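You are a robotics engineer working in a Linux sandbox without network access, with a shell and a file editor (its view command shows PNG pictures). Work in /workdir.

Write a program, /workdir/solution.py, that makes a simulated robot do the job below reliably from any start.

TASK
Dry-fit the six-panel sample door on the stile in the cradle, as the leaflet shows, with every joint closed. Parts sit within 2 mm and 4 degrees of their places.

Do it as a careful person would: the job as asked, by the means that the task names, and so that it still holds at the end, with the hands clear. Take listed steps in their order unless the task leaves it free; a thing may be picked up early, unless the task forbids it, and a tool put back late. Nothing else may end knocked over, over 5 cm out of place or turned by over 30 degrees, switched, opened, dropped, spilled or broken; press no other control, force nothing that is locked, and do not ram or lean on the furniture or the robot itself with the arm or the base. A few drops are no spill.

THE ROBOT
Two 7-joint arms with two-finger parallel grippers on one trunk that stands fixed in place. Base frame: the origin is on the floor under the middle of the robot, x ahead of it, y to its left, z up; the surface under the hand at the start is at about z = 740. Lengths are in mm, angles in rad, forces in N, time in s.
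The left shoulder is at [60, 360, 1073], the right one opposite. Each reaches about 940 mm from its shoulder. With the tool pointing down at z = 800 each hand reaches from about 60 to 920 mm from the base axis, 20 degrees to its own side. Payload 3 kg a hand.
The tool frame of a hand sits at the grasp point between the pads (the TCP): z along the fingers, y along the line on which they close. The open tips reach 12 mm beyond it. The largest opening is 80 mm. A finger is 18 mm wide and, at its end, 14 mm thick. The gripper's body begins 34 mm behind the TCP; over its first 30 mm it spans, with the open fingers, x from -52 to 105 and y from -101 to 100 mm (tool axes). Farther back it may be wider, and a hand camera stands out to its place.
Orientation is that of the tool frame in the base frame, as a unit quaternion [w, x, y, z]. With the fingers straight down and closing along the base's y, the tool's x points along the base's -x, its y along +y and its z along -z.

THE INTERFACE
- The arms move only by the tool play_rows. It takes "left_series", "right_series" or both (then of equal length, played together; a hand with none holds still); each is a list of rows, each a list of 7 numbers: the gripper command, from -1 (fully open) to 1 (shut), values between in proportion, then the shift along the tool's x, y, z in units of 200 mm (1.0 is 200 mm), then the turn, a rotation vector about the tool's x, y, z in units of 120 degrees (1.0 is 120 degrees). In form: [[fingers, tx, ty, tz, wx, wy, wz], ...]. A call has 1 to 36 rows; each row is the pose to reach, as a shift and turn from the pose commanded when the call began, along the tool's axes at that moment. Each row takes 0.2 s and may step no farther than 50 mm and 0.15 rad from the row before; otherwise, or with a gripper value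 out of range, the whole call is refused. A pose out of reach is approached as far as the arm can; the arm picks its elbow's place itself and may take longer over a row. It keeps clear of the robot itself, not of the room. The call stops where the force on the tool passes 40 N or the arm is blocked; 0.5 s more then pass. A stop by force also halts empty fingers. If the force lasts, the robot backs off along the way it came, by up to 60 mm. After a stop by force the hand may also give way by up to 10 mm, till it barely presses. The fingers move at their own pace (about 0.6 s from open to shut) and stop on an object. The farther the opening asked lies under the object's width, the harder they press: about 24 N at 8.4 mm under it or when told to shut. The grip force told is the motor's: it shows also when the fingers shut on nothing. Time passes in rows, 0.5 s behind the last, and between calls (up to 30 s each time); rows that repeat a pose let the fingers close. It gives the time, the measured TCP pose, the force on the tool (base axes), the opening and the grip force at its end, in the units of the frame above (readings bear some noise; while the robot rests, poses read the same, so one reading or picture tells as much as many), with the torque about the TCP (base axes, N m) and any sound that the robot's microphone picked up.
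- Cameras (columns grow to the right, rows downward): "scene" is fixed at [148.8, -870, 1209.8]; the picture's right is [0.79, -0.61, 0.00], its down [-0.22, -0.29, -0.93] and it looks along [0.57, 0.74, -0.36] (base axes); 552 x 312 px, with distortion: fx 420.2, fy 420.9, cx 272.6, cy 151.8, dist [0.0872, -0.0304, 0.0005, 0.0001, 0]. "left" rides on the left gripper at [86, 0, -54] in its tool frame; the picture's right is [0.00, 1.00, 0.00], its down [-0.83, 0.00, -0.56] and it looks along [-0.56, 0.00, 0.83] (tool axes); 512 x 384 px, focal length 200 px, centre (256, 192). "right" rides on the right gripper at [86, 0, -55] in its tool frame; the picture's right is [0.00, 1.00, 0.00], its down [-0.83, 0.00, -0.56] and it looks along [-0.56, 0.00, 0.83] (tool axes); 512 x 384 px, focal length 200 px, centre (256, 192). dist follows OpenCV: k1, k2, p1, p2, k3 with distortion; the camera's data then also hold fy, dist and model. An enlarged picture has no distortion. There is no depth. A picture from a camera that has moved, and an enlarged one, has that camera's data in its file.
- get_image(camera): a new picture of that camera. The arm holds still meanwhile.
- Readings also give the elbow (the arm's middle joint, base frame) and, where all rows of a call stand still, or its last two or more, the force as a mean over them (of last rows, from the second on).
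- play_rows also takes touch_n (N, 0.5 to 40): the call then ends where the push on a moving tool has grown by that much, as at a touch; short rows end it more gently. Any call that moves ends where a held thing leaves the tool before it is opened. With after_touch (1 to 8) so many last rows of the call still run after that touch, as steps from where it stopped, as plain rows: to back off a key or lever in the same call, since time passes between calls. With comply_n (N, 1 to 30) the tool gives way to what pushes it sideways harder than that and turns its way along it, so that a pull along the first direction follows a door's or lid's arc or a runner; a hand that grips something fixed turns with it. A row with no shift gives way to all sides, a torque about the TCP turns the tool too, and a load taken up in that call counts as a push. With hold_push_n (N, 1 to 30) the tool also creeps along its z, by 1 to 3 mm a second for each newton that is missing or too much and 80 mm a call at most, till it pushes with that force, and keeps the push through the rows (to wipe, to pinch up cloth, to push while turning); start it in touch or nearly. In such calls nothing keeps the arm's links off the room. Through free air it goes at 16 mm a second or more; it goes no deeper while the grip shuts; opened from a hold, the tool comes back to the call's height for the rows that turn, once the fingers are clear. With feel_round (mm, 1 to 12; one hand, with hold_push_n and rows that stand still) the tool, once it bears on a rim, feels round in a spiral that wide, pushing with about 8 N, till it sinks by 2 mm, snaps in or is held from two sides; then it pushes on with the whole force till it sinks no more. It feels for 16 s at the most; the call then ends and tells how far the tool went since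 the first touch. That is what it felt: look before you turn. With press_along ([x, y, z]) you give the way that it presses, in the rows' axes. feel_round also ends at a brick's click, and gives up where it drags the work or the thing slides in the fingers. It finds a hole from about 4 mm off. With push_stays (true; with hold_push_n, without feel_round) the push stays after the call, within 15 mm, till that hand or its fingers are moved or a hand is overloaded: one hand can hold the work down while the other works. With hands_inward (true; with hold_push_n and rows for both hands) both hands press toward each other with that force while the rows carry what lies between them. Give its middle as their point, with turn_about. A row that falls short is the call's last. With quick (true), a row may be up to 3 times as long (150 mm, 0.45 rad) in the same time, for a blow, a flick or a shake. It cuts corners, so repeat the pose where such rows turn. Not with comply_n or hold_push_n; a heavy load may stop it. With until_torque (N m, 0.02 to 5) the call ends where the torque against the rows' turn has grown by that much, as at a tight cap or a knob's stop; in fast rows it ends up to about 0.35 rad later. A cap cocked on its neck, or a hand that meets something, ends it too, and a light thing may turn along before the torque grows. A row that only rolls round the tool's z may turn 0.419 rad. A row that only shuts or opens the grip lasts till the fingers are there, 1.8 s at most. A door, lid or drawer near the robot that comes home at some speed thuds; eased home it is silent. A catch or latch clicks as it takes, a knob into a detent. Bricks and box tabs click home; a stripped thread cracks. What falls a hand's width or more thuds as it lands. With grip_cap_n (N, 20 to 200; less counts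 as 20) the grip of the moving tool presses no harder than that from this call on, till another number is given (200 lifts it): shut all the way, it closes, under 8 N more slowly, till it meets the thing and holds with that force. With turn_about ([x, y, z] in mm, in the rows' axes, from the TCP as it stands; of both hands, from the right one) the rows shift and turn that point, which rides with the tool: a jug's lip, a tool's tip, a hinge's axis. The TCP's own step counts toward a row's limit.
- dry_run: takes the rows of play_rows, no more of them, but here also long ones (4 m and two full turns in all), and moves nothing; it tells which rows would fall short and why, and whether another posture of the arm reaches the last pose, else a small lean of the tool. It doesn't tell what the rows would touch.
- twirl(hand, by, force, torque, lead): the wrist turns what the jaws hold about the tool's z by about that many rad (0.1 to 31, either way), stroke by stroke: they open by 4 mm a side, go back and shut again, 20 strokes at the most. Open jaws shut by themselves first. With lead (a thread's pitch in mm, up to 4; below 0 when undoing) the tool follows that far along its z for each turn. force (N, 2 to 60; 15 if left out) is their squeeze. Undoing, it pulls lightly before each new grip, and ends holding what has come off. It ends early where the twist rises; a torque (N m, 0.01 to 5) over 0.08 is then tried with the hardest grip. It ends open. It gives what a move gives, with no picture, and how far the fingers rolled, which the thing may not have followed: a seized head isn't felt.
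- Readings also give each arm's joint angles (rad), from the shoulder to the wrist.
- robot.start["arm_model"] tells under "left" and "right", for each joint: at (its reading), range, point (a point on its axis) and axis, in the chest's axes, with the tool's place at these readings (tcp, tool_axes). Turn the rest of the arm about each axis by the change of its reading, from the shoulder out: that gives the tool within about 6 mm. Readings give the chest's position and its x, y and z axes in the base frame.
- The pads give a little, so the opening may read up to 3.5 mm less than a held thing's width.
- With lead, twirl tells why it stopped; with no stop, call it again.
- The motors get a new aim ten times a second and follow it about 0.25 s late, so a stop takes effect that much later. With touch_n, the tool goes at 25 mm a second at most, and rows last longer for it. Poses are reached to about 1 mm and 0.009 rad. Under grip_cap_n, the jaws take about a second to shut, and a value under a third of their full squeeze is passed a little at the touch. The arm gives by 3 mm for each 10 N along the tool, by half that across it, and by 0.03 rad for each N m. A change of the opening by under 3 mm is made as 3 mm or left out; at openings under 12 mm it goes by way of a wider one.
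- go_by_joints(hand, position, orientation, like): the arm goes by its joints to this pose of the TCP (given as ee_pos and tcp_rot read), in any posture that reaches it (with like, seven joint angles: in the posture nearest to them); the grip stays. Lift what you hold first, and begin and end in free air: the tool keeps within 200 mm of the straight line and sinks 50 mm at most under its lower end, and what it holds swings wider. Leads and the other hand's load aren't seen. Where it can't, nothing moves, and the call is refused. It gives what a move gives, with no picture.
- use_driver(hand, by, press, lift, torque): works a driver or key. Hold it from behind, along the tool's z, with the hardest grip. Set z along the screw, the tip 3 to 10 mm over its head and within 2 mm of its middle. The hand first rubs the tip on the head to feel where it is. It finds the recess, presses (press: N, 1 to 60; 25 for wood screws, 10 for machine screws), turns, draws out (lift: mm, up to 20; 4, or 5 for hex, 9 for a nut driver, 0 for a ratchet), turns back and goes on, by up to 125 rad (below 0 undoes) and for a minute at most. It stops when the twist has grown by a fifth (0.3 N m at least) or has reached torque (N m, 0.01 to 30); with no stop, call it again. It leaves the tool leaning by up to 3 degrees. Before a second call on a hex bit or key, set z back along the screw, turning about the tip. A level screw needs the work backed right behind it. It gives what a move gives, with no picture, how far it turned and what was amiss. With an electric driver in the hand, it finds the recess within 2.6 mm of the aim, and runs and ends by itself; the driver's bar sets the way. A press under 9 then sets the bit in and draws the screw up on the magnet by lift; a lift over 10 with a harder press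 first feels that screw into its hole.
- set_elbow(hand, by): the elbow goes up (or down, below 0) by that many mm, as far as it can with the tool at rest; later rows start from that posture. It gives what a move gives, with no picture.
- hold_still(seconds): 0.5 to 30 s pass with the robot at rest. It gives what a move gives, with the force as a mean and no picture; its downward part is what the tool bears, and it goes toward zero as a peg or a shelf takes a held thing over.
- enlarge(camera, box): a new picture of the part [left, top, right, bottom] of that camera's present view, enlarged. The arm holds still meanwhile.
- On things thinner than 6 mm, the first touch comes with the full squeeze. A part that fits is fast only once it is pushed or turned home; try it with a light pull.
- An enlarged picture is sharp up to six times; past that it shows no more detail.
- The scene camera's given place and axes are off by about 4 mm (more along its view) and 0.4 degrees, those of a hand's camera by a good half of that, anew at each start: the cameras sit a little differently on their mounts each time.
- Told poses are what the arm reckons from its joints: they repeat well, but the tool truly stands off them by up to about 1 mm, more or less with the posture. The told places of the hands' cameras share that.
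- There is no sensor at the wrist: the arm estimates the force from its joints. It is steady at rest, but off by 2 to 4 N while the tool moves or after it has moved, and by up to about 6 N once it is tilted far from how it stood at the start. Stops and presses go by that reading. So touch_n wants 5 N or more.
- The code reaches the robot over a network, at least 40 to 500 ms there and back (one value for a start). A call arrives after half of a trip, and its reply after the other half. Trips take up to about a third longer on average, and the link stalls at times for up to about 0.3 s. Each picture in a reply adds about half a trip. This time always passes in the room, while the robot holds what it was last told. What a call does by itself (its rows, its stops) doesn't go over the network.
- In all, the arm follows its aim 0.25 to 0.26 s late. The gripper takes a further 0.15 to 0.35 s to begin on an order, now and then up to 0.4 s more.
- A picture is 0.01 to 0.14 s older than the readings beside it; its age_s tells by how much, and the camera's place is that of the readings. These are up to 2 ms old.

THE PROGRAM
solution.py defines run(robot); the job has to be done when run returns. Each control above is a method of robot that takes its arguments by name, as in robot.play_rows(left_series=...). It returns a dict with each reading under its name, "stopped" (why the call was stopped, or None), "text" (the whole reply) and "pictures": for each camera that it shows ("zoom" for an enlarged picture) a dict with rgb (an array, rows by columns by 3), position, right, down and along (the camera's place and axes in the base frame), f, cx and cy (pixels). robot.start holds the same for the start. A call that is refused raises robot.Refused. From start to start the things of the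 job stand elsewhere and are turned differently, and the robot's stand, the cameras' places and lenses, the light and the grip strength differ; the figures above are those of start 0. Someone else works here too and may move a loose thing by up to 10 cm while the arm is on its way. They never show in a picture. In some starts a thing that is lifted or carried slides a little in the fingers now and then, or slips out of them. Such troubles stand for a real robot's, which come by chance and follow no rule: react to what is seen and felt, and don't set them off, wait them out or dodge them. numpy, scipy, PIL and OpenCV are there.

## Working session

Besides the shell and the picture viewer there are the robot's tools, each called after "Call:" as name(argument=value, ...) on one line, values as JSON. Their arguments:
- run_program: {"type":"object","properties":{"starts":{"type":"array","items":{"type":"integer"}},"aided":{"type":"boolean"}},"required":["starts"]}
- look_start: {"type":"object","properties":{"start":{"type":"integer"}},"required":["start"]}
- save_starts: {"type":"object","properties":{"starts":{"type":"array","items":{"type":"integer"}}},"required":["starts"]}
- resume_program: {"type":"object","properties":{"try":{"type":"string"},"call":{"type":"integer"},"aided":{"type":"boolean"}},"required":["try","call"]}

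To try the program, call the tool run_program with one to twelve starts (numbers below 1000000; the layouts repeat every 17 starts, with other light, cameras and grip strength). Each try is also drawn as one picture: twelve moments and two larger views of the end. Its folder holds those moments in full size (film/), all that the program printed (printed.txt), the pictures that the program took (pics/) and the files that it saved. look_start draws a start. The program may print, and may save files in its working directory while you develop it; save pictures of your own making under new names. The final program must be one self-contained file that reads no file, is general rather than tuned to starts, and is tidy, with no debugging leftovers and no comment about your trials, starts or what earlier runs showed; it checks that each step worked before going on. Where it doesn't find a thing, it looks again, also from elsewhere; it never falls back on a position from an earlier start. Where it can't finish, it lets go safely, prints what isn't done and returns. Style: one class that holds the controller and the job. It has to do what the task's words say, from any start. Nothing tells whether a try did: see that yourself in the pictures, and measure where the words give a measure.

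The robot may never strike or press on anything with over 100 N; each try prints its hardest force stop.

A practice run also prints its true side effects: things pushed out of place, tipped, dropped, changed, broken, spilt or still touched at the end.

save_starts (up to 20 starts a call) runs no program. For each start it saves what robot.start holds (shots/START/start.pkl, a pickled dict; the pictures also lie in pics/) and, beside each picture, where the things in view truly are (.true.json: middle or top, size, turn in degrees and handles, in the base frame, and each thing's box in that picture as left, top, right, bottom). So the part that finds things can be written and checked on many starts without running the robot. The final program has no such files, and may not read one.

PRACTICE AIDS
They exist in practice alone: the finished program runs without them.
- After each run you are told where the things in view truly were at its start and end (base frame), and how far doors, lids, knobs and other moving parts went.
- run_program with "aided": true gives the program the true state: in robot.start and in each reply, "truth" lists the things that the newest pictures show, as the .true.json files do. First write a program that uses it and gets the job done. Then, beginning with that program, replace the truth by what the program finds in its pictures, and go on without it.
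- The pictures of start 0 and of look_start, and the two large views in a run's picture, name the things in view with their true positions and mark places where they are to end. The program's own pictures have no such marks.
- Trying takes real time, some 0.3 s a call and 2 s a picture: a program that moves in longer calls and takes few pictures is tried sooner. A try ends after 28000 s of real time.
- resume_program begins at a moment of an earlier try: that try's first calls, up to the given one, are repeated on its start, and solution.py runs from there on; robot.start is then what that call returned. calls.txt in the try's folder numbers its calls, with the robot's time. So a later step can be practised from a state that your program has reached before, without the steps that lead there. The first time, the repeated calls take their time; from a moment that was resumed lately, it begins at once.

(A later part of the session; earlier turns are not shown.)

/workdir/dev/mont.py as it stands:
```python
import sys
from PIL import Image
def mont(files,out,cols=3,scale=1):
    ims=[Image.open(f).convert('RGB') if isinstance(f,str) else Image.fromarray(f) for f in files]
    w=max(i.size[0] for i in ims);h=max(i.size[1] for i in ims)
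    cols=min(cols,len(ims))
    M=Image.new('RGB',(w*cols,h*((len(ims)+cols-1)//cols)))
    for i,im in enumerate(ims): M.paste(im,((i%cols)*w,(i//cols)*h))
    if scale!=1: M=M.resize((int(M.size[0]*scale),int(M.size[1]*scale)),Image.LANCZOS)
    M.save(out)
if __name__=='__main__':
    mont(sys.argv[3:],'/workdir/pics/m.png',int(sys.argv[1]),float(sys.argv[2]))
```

```bash
cd /workdir; mkdir -p data; for d in runs/009_* runs/010_* runs/011_*; do s=${d##*start}; mv $d/survey.pkl data/L$((s%17)).pkl; rm -rf $d/pics; done; ls data
cat > dev/p1_geom.py <<'E'
"""Dry-fits the six-panel sample door on the stile in the cradle.

Lengths are in mm, angles in rad. A pose is a 4 x 4 matrix. A part's own frame has x along the
stiles, y through the door's thickness and z up, as the part stands in the finished door.
"""
import itertools
from types import SimpleNamespace

import cv2
import numpy as np
from scipy.optimize import least_squares
from scipy.spatial import ConvexHull, cKDTree
from scipy.spatial.transform import Rotation

HANDS = ("left", "right")
UP = np.array([0.0, 0.0, 1.0])
rad = np.radians
inv = np.linalg.inv


# ---------------------------------------------------------------- poses

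def length(v):
    return np.linalg.norm(v, axis=-1)


def unit(v):
    return v / np.maximum(length(v), 1e-9)[..., None]


def rot(axis, angle):
    """Rotation matrices about the coordinate axis 0, 1 or 2."""
    angle = np.asarray(angle, float)
    i, j = (axis + 1) % 3, (axis + 2) % 3
    R = np.zeros(angle.shape + (3, 3))
    R[..., axis, axis] = 1
    R[..., i, i] = R[..., j, j] = np.cos(angle)
    R[..., j, i] = np.sin(angle)
    R[..., i, j] = -np.sin(angle)
    return R


def frame(R=np.eye(3), p=(0, 0, 0)):
    R, p = np.asarray(R, float), np.asarray(p, float)
    T = np.zeros(np.broadcast_shapes(R.shape[:-2], p.shape[:-1]) + (4, 4))
    T[..., :3, :3], T[..., :3, 3], T[..., 3, 3] = R, p, 1
    return T


def shift(x=0.0, y=0.0, z=0.0):
    return frame(p=(x, y, z))


def turn(axis, degrees):
    return frame(rot(axis, rad(degrees)))


def from_twist(v):
    return frame(Rotation.from_rotvec(v[3:]).as_matrix(), v[:3])


def to_twist(T):
    return np.r_[T[:3, 3], Rotation.from_matrix(T[:3, :3]).as_rotvec()]


def apply(T, points):
    return points @ np.swapaxes(T[..., :3, :3], -1, -2) + (T[..., None, :3, 3] if T.ndim > 2 else T[:3, 3])


def apart(A, B):
    """Distance and angle in degrees between two poses."""
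    v = to_twist(inv(A) @ B)
    return length(v[:3]), np.degrees(length(v[3:]))


def between(A, B, share):
    return A @ from_twist(to_twist(inv(A) @ B) * share)


E
cat > dev/data.py <<'E'
import pickle,sys,os,time
os.chdir('/workdir')
def lib(*names):
    g={}
    import glob
    src=''
    for f in sorted(glob.glob('dev/p[0-9]_*.py')):
        exec(compile(open(f).read(),f,'exec'),g)
    return g
E
cat > dev/t_cal.py <<'E'
from data import *
globals().update(lib())
def stitch(wide,tiles):
    out=np.zeros((768,1024,3),np.float32)
    for t,(u,v) in zip(tiles,((0,0),(256,0),(0,192),(256,192))):
        a=cv2.resize(t['rgb'],(256,192),interpolation=cv2.INTER_AREA).astype(np.float32).reshape(-1,3); b=wide['rgb'][v:v+192,u:u+256].reshape(-1,3).astype(np.float32)
        ok=(a.max(1)<240)&(b.max(1)<240)
        out[2*v:2*v+384,2*u:2*u+512]=t['rgb']*(b[ok].sum(0)/a[ok].sum(0))
    return out
def load(f):
    P=[]
    for v in pickle.load(open(f,'rb')):
        w=v['pics'][0]
        P.append(SimpleNamespace(hand=v['hand'],tool=v['tool'],rgb=stitch(w,v['pics'][1:]),told=frame(Rotation.from_matrix(np.stack([w['right'],w['down'],w['along']],1)).as_matrix(),w['position']),f=v['pics'][1]['f'],c=np.array([511.5,383.5]),truth=v['truth']))
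    return P
def calib(P):
    sift=cv2.SIFT_create(2500,contrastThreshold=.015); F=[]
    for p in P:
        g=np.clip(p.rgb.mean(2),0,255).astype(np.uint8); m=np.zeros_like(g); m[:480]=255
        k,d=sift.detectAndCompute(g,m); uv=np.array([x.pt for x in k])-.25
        F.append((unit(np.c_[(uv-p.c)/p.f,np.ones(len(uv))]),d))
    M=[]
    for i,j in itertools.combinations(range(len(P)),2):
        m=np.array([(a.queryIdx,a.trainIdx) for a,b in cv2.BFMatcher().knnMatch(F[i][1],F[j][1],k=2) if a.distance<.75*b.distance])
        if len(m): M.append((i,j,F[i][0][m[:,0]],F[j][0][m[:,1]]))
    def res(x,M):
        D=from_twist(x); out=[]
        for i,j,a,b in M:
            A,B=P[i].told@D,P[j].told@D; a,b=a@A[:3,:3].T,b@B[:3,:3].T; t=unit(B[:3,3]-A[:3,3])
            out.append((np.cross(t,a)*b).sum(1)/np.hypot(length(np.cross(t,a)),length(np.cross(t,b)))*400)
        return out
    M=[(i,j,a[abs(r)<8],b[abs(r)<8]) for (i,j,a,b),r in zip(M,res(np.zeros(6),M))]
    print([len(m[2]) for m in M],end=' ')
    sig=np.array([2,2,2,.005,.005,.005])
    s=least_squares(lambda x:np.r_[np.concatenate(res(x*sig,M)),x],np.zeros(6),loss='cauchy',f_scale=.7)
    print(np.round(s.x*sig*[1,1,1,57.3,57.3,57.3],2),np.median(abs(s.fun)).round(2))
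    return from_twist(s.x*sig)
if __name__=='__main__':
  for L in (0,7,13):
    P=load(f'data/L{L}.pkl')
    for h in HANDS:
        t=time.time(); calib([p for p in P if p.hand==h]); print(time.time()-t)
    print([np.round(to_twist(inv(P[0].tool)@P[0].told),3)],[np.round(to_twist(inv(P[3].tool)@P[3].told),3)])
E
cd dev; python3 t_cal.py
```

```text
L0.pkl
L1.pkl
L10.pkl
L11.pkl
L12.pkl
L13.pkl
L14.pkl
L15.pkl
L16.pkl
L2.pkl
L3.pkl
L4.pkl
L5.pkl
L6.pkl
L7.pkl
L8.pkl
L9.pkl
[131, 73, 2, 5, 13, 120, 3, 9, 2, 5, 1, 3, 0, 1, 29] [ 3.06  0.81  0.4  -0.07  0.   -0.08] 0.19
0.9093225002288818
[86, 79, 1, 6, 10, 155, 1, 5, 3, 13, 2, 7, 28, 3, 22] [-0.32  0.83  0.35  0.26 -0.1  -0.22] 0.18
0.9957375526428223
[array([ 85.157,   0.6  , -54.437,  -0.467,  -0.465,   1.522])] [array([ 85.951,   0.628, -54.179,  -0.466,  -0.466,   1.522])]
[83, 53, 4, 4, 13, 97, 4, 9, 3, 26, 1, 2, 10, 7, 32] [ 0.24  3.1  -0.43 -0.26  0.27 -0.07] 0.36
0.9888062477111816
[143, 63, 0, 4, 5, 454, 3, 5, 3, 29, 4, 1, 127, 0, 40] [-2.69  1.9   0.11 -0.57  0.14 -0.03] 0.16
1.0936365127563477
[array([ 85.871,   0.459, -54.45 ,  -0.468,  -0.471,   1.52 ])] [array([ 85.63 ,  -0.621, -54.61 ,  -0.469,  -0.467,   1.52 ])]
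[226, 145, 3, 7, 8, 204, 5, 14, 7, 7, 7, 6, 3, 4, 25] [-0.11 -1.86 -0.29 -0.07 -0.03  0.08] 0.15
0.8082423210144043
[131, 82, 5, 6, 11, 280, 2, 6, 2, 40, 7, 4, 103, 6, 39] [-0.88  4.77  0.62  0.3  -0.07 -0.07] 0.21
1.4608569145202637
[array([ 84.963,   0.6  , -54.176,  -0.468,  -0.468,   1.52 ])] [array([ 85.92 ,  -0.243, -53.735,  -0.468,  -0.47 ,   1.518])]
```

```bash
cd /workdir/dev; python3 - <<'E'
from t_cal import *
from mont import mont
out=[]
for L,i in ((0,1),(7,7),(13,4),(2,10)):
    p=load(f'data/L{L}.pkl')[i]
    out.append(cv2.resize(np.clip(p.rgb[470:768,60:400],0,255).astype(np.uint8),None,fx=2.2,fy=2.2,interpolation=cv2.INTER_CUBIC))
mont(out,'pics/a.png',2,1)
E
```

```text
Traceback (most recent call last):
  File "<stdin>", line 2, in <module>
ModuleNotFoundError: No module named 'mont'
```

View /workdir/pics/a.png

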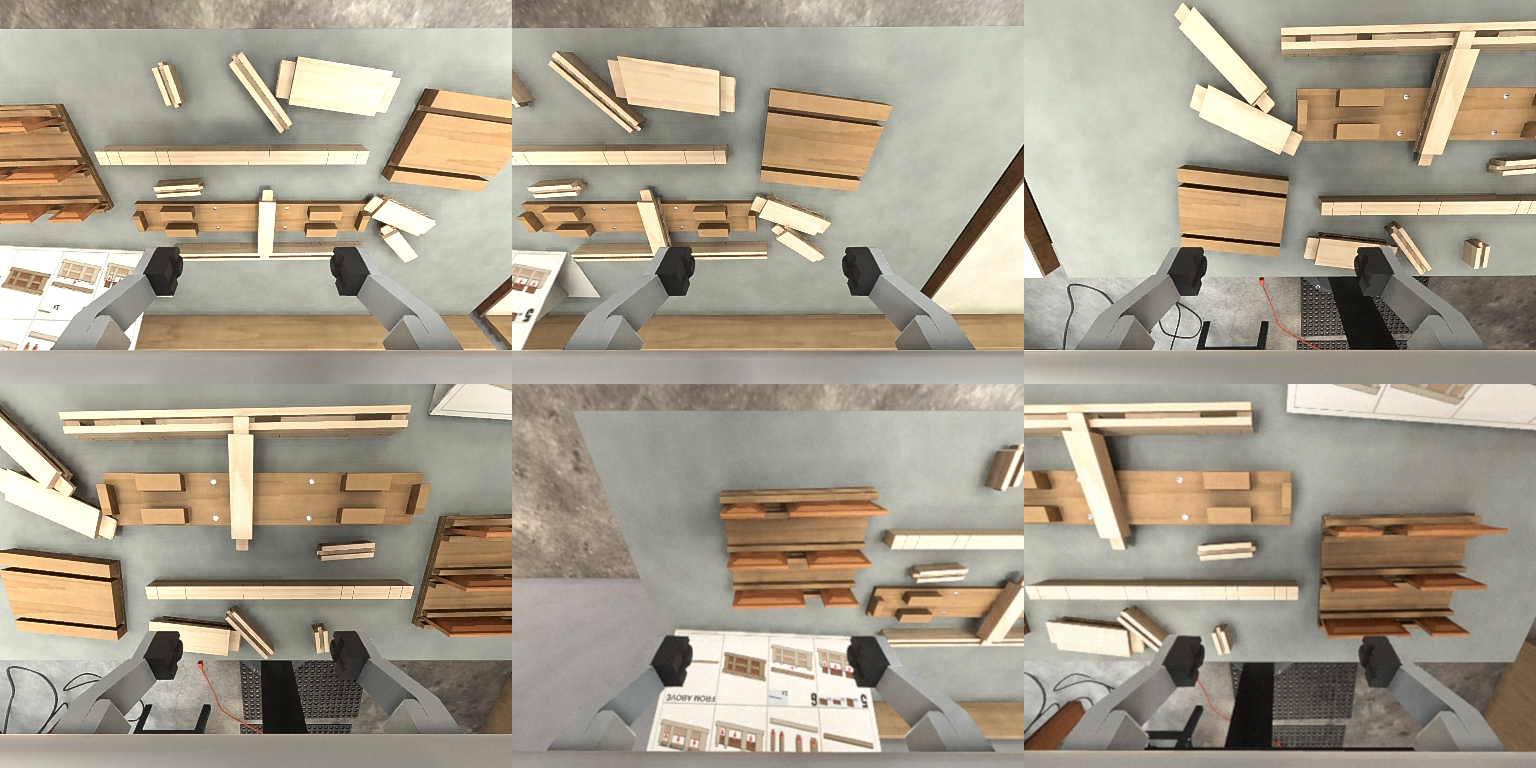

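```bash
cd /workdir/dev; sed -i 's|^os.chdir|sys.path.insert(0,"/workdir/dev"); from mont import mont\nos.chdir|' data.py; python3 - <<'E'
from t_cal import *
out=[]
for L,i in ((0,1),(7,7),(13,4),(2,10)):
    p=load(f'data/L{L}.pkl')[i]
    out.append(cv2.resize(np.clip(p.rgb[470:768,60:400],0,255).astype(np.uint8),None,fx=2,fy=2,interpolation=cv2.INTER_CUBIC))
mont(out,'pics/a.png',2,1)
E
```

```text
(no output)
```

View /workdir/pics/a.png

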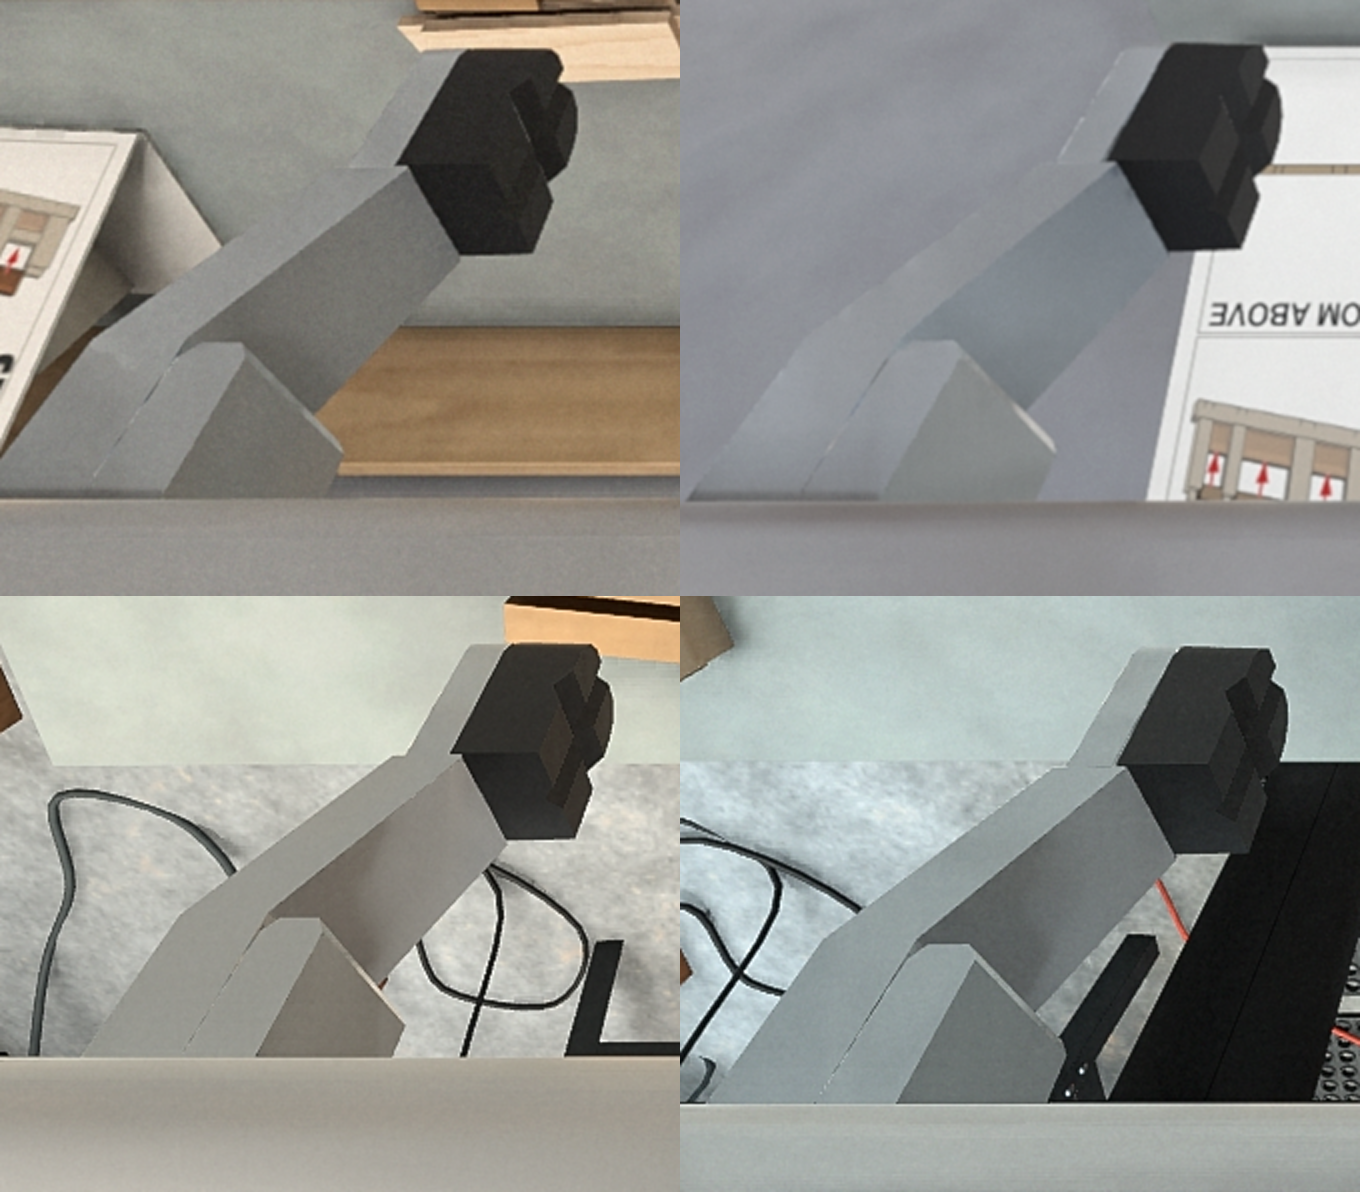

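```bash
cd /workdir/dev; cat > p2_shapes.py <<'E'
# ---------------------------------------------------------------- shapes

GROOVE, DEPTH, THICK = 3.6, 6.0, 11.0   # half width and depth of the grooves, half thickness of the frame
RAILS = {"bottom rail": (56, -170.0, (1,)), "lock rail": (44, -41.0, (-1, 1)),
         "frieze rail": (30, 107.0, (-1, 1)), "top rail": (30, 182.0, (-1,))}   # width, place, grooved sides
BAYS = {"medium": (79, -102.5), "long": (111, 36.5), "short": (45, 144.5)}      # width, place


def block(*spans):
    """Corners of a box; each span is a half size or a (low, high) pair."""
    return np.array(list(itertools.product(*[s if np.ndim(s) else (-s, s) for s in spans])), float)


def both_sides(points, axis):
    return [points, points * np.where(np.arange(3) == axis, -1, 1)]


def depth_in(planes, points):
    """How deep points lie in the union of convex pieces; below 0 outside."""
    return -(np.einsum("pkj,nj->npk", planes[..., :3], points) + planes[..., 3]).max(2).min(1)


def make_shape(pieces, boxes=None, flips=(), colour=None):
    """A solid of convex pieces with samples of its outer edges; flips are the axes of its half-turn symmetries."""
    hulls = [ConvexHull(p) for p in pieces]
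    planes = [np.unique(h.equations.round(5) + 0.0, axis=0) for h in hulls]
    most = max(map(len, planes))
    planes = np.array([np.resize(p, (most, 4)) for p in planes])
    samples, lines = [], []
    for hull in hulls:
        for i, j in ((i, j) for i, near in enumerate(hull.neighbors) for j in near if i < j):
            n1, n2 = hull.equations[[i, j], :3]
            a, b = hull.points[np.intersect1d(hull.simplices[i], hull.simplices[j])]
            size = length(b - a)
            if n1 @ n2 > 0.95 or size < 4:
                continue
            count = int(np.clip(size / 4, 3, 48))
            at = a + np.outer((np.arange(count) + 0.5) / count, b - a)
            bare = np.ones(count, bool)
            for n, other in ((n1, n2), (n2, n1)):
                bare &= depth_in(planes, at + 0.05 * n - 0.2 * unit(other - n * (n @ other))) < 0
            samples += [np.r_[p, unit(b - a), n1, n2, size / count] for p in at[bare]]
            if bare.all() and size > 25:
                lines.append((a, b))
    samples = np.array(samples)
    boxes = np.array([(p.min(0), p.max(0)) for p in boxes or pieces])
    return SimpleNamespace(
        planes=planes, boxes=boxes, low=boxes[:, 0].min(0), high=boxes[:, 1].max(0), lines=np.array(lines),
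        at=samples[:, :3], along=samples[:, 3:6], normals=samples[:, 6:12].reshape(-1, 2, 3), span=samples[:, 12],
        flips=[np.eye(4)] + [turn(axis, 180) for axis in flips], colour=colour)


def stile_shape():
    cuts = [-211] + [x + s * (w / 2 - DEPTH + 0.3) for w, x, _ in RAILS.values() for s in (-1, 1)] + [211]
    cheeks = both_sides(block(211, (GROOVE, THICK), 16), 1)
    webs = [block(span, GROOVE, (-5, 16 - DEPTH)) for span in np.reshape(cuts, (-1, 2))]
    return make_shape(cheeks + webs + [block(211, GROOVE, (-16, -5))], [block(211, THICK, 16)], colour="pale")


def rail_shape(width, grooves):
    half = width / 2
    core = block([s * (half - DEPTH * (s in grooves)) for s in (-1, 1)], GROOVE, 63)
    tenon = np.r_[block(half - DEPTH, 3.3, 81), block(half - DEPTH - 2, 1.3, 83)]
    return make_shape(both_sides(block(half, (GROOVE, THICK), 63), 1) + [core, tenon],
                      [block(half, THICK, 63), tenon], (0, 1, 2) if len(grooves) == 2 else (0,), "pale")


def muntin_shape(bay):
    half = bay / 2 - 0.3
    stub = np.r_[block(half + 4.3, 3, 6.5), block(half + 5.3, 2, 5.5)]
    return make_shape(both_sides(block(half, (GROOVE, THICK), 13), 1) + [block(half, GROOVE, 13 - DEPTH), stub],
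                      [block(half, THICK, 13), stub], (0, 1, 2), "pale")


def panel_shape(bay):
    half = bay / 2 + 5.5
    slab = np.r_[block(half - 1.5, 3, 29), block(half, 1.5, 30.5)]
    field = np.r_[block(half - 7, 3, 23.5), block(half - 15.5, 7, 15)]
    return make_shape([slab, field], [slab, block(half - 11, 7, 19.5)], (0, 1, 2), "red")


def cradle_shape():
    jaws = [b for side in both_sides(block((107, 167), (11.4, 31.4), (-16, 4)), 0) for b in both_sides(side, 1)]
    stops = both_sides(block((212, 222), 20, (-16, -2)), 0)
    return make_shape([block(225, 35, (-28, -16))] + jaws + stops, flips=(2,), colour="brown")


def panel_holder_shape():
    walls = [wall + (0, y, 0) for y in (-75, 0, 75) for wall in both_sides(block(110, (7.4, 15.4), (-6, 14)), 1)]
    return make_shape([block(110, 95, (-14, -6))] + walls, flips=(2,), colour="brown")


def rail_holder_shape():
    pieces = [block(85, 70, (-14, -6)), block(85, 41.4, (-6, 14))] + both_sides(block(85, (48.6, 70), (-6, 14)), 1)
    return make_shape(pieces, flips=(2,), colour="brown")


SHAPES = {"stile": stile_shape(), "cradle": cradle_shape(),
          "panel holder": panel_holder_shape(), "rail holder": rail_holder_shape(),
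          **{name: rail_shape(width, grooves) for name, (width, _, grooves) in RAILS.items()},
          **{f"{name} muntin": muntin_shape(bay) for name, (bay, _) in BAYS.items()},
          **{f"{name} panel": panel_shape(bay) for name, (bay, _) in BAYS.items()}}


def make_thing(kind, pose):
    return SimpleNamespace(kind=kind, shape=SHAPES[kind], pose=pose)


def hand_boxes(gap):
    """The gripper and the last link in the tool frame: six boxes of the fingers, then the rest."""
    half = gap / 2
    finger = [block(9, (half, half + 14.2), (-7, 11.5)), block(10, (half + 7, half + 22), (-18, -7)),
              block(11, (half + 2, half + 26), (-34, -18))]
    body = [block(22, 101, (-105, -34)), block((-52, -22), 17, (-82, -43)), block((68, 106), 16, (-82, -43)),
            block((22, 68), 6, (-96, -66)), block(44, 101, (-145, -105)), block(44, 44, (-255, -145))]
    return np.array([(p.min(0), p.max(0)) for p in [b for f in finger for b in both_sides(f, 1)] + body])


E
cat > p3_vision.py <<'E'
# ---------------------------------------------------------------- fitting shapes to pictures

def make_picture(rgb, camera, f, centre, screens=()):
    """screens are the (pose, boxes) of the robot's own parts that may hide things."""
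    rgb = np.asarray(rgb, np.float32)
    tone = cv2.GaussianBlur(np.log(rgb + 40), (0, 0), 0.8)
    return SimpleNamespace(rgb=rgb, camera=camera, f=f, centre=np.array(centre) - 0.5, screens=list(screens),
                           size=np.array(rgb.shape[1::-1]),
                           slopes=[cv2.Sobel(tone, -1, dx, 1 - dx, scale=1 / 8) for dx in (1, 0)])


def project(picture, points):
    """Pixel places and depths of points."""
    local = apply(inv(picture.camera), points)
    depth = np.maximum(local[..., 2], 1e-3)
    return picture.centre + picture.f * local[..., :2] / depth[..., None], depth


def in_frame(picture, pixels, border=4):
    return ((pixels > border) & (pixels < picture.size - 1 - border)).all(-1)


def sample(image, pixels):
    return cv2.remap(image, pixels.astype(np.float32), None, cv2.INTER_LINEAR, borderMode=cv2.BORDER_REPLICATE)


def through_box(eye, points, low, high):
    """Which sight lines pass through a box."""
    way = points - eye
    way = np.where(abs(way) < 1e-9, 1e-9, way)
    a, b = (low - eye) / way, (high - eye) / way
    return np.maximum(np.minimum(a, b).max(-1), 0) < np.minimum(np.maximum(a, b).min(-1), 1)


def hidden(eye, points, things, screens=(), own=None):
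    """Which points can't be seen from eye. Things other than own count a little larger than they are."""
    out = np.zeros(len(points), bool)
    for pose, boxes in screens:
        back = inv(pose)
        out |= through_box(apply(back, eye), apply(back, points)[:, None], boxes[:, 0] - 1, boxes[:, 1] + 1).any(1)
    for thing in things:
        back, shape = inv(thing.pose), thing.shape
        start, ends = apply(back, eye), apply(back, points)
        near = np.flatnonzero(through_box(start, ends, shape.low, shape.high) & ~out)
        if len(near):
            normals, way = shape.planes[..., :3], ends[near] - start
            rate = np.einsum("pkj,nj->npk", normals, way)
            rate[abs(rate) < 1e-9] = 1e-9
            cross = -(normals @ start + shape.planes[..., 3] + (0.03 if thing is own else 0)) / rate
            enter = np.where(rate < 0, cross, 0).max(2)
            leave = np.minimum(np.where(rate > 0, cross, 1).min(2), 1 - 1.5 / length(way)[:, None])
            out[near] = (enter < leave).any(1)
    return out


def seen_samples(picture, thing, things):
    """Indices of the edge samples of thing that the picture shows."""
    shape, eye = thing.shape, picture.camera[:3, 3]
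    sight = unit(apply(inv(thing.pose), eye) - shape.at)
    facing = (shape.normals @ sight[..., None]).max((1, 2)) > 0.05
    facing &= abs((sight * shape.along).sum(1)) < 0.95
    points = apply(thing.pose, shape.at)
    index = np.flatnonzero(facing & in_frame(picture, project(picture, points)[0]))
    others = [t for t in things if t is not thing]
    return index[~hidden(eye, points[index], [thing] + others, picture.screens, thing)] if len(index) else index


def edge_offsets(picture, thing, index, reach):
    """Looks for each sample's edge across it, up to reach mm away.

    Returns the offsets in pixels, the edges' strengths, the pixels per mm and the
    change of each offset with a shift of the sample (base axes).
    """
    R = picture.camera[:3, :3]
    pixels, depth = project(picture, apply(thing.pose, thing.shape.at[index]))
    slant, scale = (pixels - picture.centre) / picture.f, picture.f / depth
    along = thing.shape.along[index] @ thing.pose[:3, :3].T @ R
    tangent = unit(along[:, :2] - slant * along[:, 2:])
    normal = tangent[:, ::-1] * (1, -1)
    span = max(2.0, reach * np.median(scale))
    steps = np.arange(-np.ceil(span) - 1, np.ceil(span) + 2)
    spots = pixels[:, None] + steps[:, None] * normal[:, None]
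    gx, gy = (sample(g, spots) for g in picture.slopes)
    nx, ny = (normal[:, k, None, None].astype(np.float32) for k in (0, 1))
    strength = length(gx * nx + gy * ny) - 0.7 * length(gx * ny - gy * nx)
    before, middle, after = strength[:, :-2], strength[:, 1:-1], strength[:, 2:]
    peaks = np.where((middle >= before) & (middle > after), np.maximum(middle, 0), 0)
    best = (np.sqrt(np.minimum(peaks, 0.2)) * np.exp(-(steps[1:-1] / span) ** 2 * 1.5)).argmax(1)
    a, b, c = (v[np.arange(len(best)), best] for v in (before, peaks, after))
    offset = steps[1:-1][best] + np.where(b > 0, 0.5 * (a - c) / np.minimum(a - 2 * b + c, -1e-6), 0)
    pull = np.c_[normal, -(normal * slant).sum(1)] @ R.T * scale[:, None]
    return offset, b, scale, pull


def fit(loose, things, pictures, reaches=(3, 2, 1.2, 0.8), trust=(3.0, 2.0), sway=None):
    """Moves the loose things till their edges match the pictures.

    trust is how far (mm, degrees) a thing is expected to be off. With sway (mm, degrees, one
    pair for each picture) the cameras are moved too.
    """
    movers = [(t, "pose", trust) for t in loose] + [(p, "camera", s) for p, s in zip(pictures, sway or ())]
    prior = np.concatenate([np.repeat([1 / mm, 1 / rad(degrees)], 3) ** 2 for _, _, (mm, degrees) in movers])
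    moved = np.zeros(len(prior))
    fitted = list(loose) + [t for t in things if sway and all(t is not l for l in loose)]
    for k, reach in enumerate(reaches):
        if k % 3 == 0:
            seen = [(i, j, seen_samples(p, t, things)) for i, t in enumerate(fitted) for j, p in enumerate(pictures)]
        H, g = np.diag(prior), -prior * moved
        for i, j, index in seen:
            if len(index) < 3:
                continue
            thing, picture = fitted[i], pictures[j]
            offset, strength, scale, pull = edge_offsets(picture, thing, index, reach)
            spread = np.hypot(0.5, 0.25 * reach * scale)
            weight = np.clip(strength / 0.05 - 0.2, 0, 1) / (1 + (offset / spread) ** 2) ** 2 / spread ** 2
            points = apply(thing.pose, thing.shape.at[index])
            slots = [(i, 1, thing.pose)] * (i < len(loose)) + [(len(loose) + j, -1, picture.camera)] * bool(sway)
            J = np.hstack([sign * np.c_[pull, np.cross(points - T[:3, 3], pull)] for _, sign, T in slots])
            columns = np.concatenate([6 * slot + np.arange(6) for slot, _, _ in slots])
            H[np.ix_(columns, columns)] += J.T @ (J * weight[:, None])
            g[columns] += J.T @ (weight * offset)
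        step = np.linalg.solve(H, g)
        moved += step
        for (mover, field, _), v in zip(movers, step.reshape(-1, 6)):
            T = getattr(mover, field)
            setattr(mover, field, frame(Rotation.from_rotvec(v[3:]).as_matrix() @ T[:3, :3], T[:3, 3] + v[:3]))


def edge_support(thing, things, pictures, slack=0.7):
    """For each edge sample: in how many pictures it should show, and in how many it does."""
    due, found = np.zeros((2, len(thing.shape.at)))
    for picture in pictures:
        index = seen_samples(picture, thing, things)
        if len(index):
            offset, strength, scale, _ = edge_offsets(picture, thing, index, slack)
            due[index] += 1
            found[index] += np.clip(strength / 0.02 - 0.4, 0, 1) * (abs(offset) < np.maximum(1.0, slack * scale))
    return due, found


E
cat > util.py <<'E'
from data import *
G=lib(); globals().update(G)
def stitch(wide,tiles):
    out=np.zeros((768,1024,3),np.float32)
    for t,(u,v) in zip(tiles,((0,0),(256,0),(0,192),(256,192))):
        a=cv2.resize(t['rgb'],(256,192),interpolation=cv2.INTER_AREA).astype(np.float32).reshape(-1,3); b=wide['rgb'][v:v+192,u:u+256].reshape(-1,3).astype(np.float32)
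        ok=(a.max(1)<240)&(b.max(1)<240)
        out[2*v:2*v+384,2*u:2*u+512]=t['rgb']*(b[ok].sum(0)/a[ok].sum(0))
    return out
def campose(w): return frame(Rotation.from_matrix(np.stack([w['right'],w['down'],w['along']],1)).as_matrix(),w['position'])
def load(f):
    P=[];T={}
    for v in pickle.load(open(f,'rb')):
        w=v['pics'][0]; C=campose(v['pics'][2])
        hb=hand_boxes(80)
        p=make_picture(stitch(w,v['pics'][1:]),C,v['pics'][1]['f'],(512,384),[(v['tool'],hb[:7])]); p.hand=v['hand']; p.tool=v['tool']; p.told=C; p.drift=max(apart(C,campose(x))[0] for x in v['pics'][1:])
        P.append(p)
        for t in v['truth']: T[t['name'],tuple(t['centre'])]=t
    return P,list(T.values())
def draw(p,things,sc=1,colors=None):
    im=np.clip(p.rgb,0,255).astype(np.uint8)
    if sc!=1: im=cv2.resize(im,None,fx=sc,fy=sc,interpolation=cv2.INTER_CUBIC)
    for t in things:
        i=seen_samples(p,t,things)
        if not len(i): continue
        o,s,scale,_=edge_offsets(p,t,i,.7); ok=(s>.015)&(abs(o)<np.maximum(1,.7*scale))
        d=t.shape.along[i]*t.shape.span[i,None]*.25
        a=(project(p,apply(t.pose,t.shape.at[i]-d))[0]+.5)*sc-.5; b=(project(p,apply(t.pose,t.shape.at[i]+d))[0]+.5)*sc-.5
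        for x,y,k in zip(a,b,ok): cv2.line(im,tuple((x*16).astype(int).tolist()),tuple((y*16).astype(int).tolist()),(0,90,255) if k else (255,0,0),1,cv2.LINE_AA,4)
    return im
def kindof(n): return n.replace('door ','').replace('raised ','')
def fromtruth(T):
    out=[]
    for t in T:
        if t['tilt'] in (0,180) and 'door rail' not in t['name']:
            out.append(make_thing(kindof(t['name']),shift(*t['centre'])@turn(2,t['yaw'])@turn(0,t['tilt'])))
            if t['name']=='door stile' and t['centre'][2]==768: out.append(make_thing('cradle',out[-1].pose))
    return out
def pp(T): return ' '.join(f'{v:7.2f}' for v in np.r_[T[:3,3],Rotation.from_matrix(T[:3,:3]).as_euler('ZYX',degrees=True)])
E
cat > t1.py <<'E'
from util import *
P,T=load('data/L10.pkl'); print([round(p.drift,2) for p in P])
th=fromtruth(T); print({k:len(s.at) for k,s in SHAPES.items()})
t=time.time()
fit([],th,P,(8,8,6,6,5,4,3,2),sway=[(3,.4)]*len(P)); print(time.time()-t)
fit(th,th,P,(3,2,2,1.2,.8,.8),sway=[(3,.4)]*len(P)); print(time.time()-t)
for p in P: print(p.hand,pp(inv(p.told)@p.camera))
for x in th:
    d,f=edge_support(x,th,P); print(x.kind.ljust(14),pp(x.pose),round(f.sum()/d.sum(),2))
mont([draw(P[i],th)[:600] for i in (5,10)],'pics/a.png',1,1.2)
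E
python3 t1.py
```

```text
[np.float64(0.14), np.float64(0.1), np.float64(0.22), np.float64(0.14), np.float64(0.1), np.float64(0.22), np.float64(0.0), np.float64(0.14), np.float64(0.46), np.float64(0.1), np.float64(0.2), np.float64(0.14)]
{'stile': 384, 'cradle': 588, 'panel holder': 1100, 'rail holder': 546, 'bottom rail': 404, 'lock rail': 428, 'frieze rail': 380, 'top rail': 320, 'medium muntin': 276, 'long muntin': 340, 'short muntin': 212, 'medium panel': 396, 'long panel': 492, 'short panel': 300}
0.9032518863677979
1.4998600482940674
left   -0.87    1.41   -2.69   -0.61   -0.06   -0.07
left   -5.46   -1.51   -1.13    0.05    0.73   -0.30
left   -3.86    5.40   -3.94    0.19    0.37    0.35
left   -2.08    0.35   -3.88   -0.46    0.18   -0.07
left   -1.20    0.67   -3.98   -0.49    0.11   -0.03
left   -2.25    0.40   -3.58   -0.47    0.25   -0.05
right   -1.34    0.70   -0.42    0.17    0.10   -0.09
right   -0.98    0.39   -0.96    0.19    0.12   -0.09
right   -1.21    0.26   -1.17    0.18    0.09   -0.10
right   -1.41   -0.04   -3.30    0.22    0.39    0.04
right   -1.06    0.09   -1.11    0.19    0.20    0.03
right   -0.28   -0.69   -1.29    0.24    0.16   -0.07
stile           734.33  117.48  755.76  -87.65    0.01 -179.90 0.78
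medium panel    649.09 -177.05  778.73  -90.87   -0.09    0.35 0.6
medium panel    647.01 -296.78  778.97  -90.91   -0.13   -0.13 0.54
medium muntin   617.20   16.04  752.68   80.50    0.05    0.44 0.75
long panel      573.86 -191.24  778.58  -90.83   -0.05    0.07 0.67
long panel      722.13 -282.60  778.91  -90.94   -0.11   -0.07 0.61
long muntin     649.27  182.50  752.84   78.77   -0.12    0.15 0.71
short panel     572.12 -310.81  778.61  -91.00   -0.02    0.15 0.54
short panel     723.82 -162.87  778.83  -91.01    0.17   -0.40 0.55
short muntin    905.05  185.03  752.79  156.99    0.04   -0.35 0.71
stile           819.98  149.68  767.88  -90.01    0.01    0.81 0.74
cradle          819.83  150.08  767.65  -90.01   -0.09    0.56 0.54
panel holder    647.88 -236.93  753.43  -90.86    0.03   -0.05 0.8
rail holder     679.89  495.05  753.79  -90.19    0.40    0.08 0.94
```

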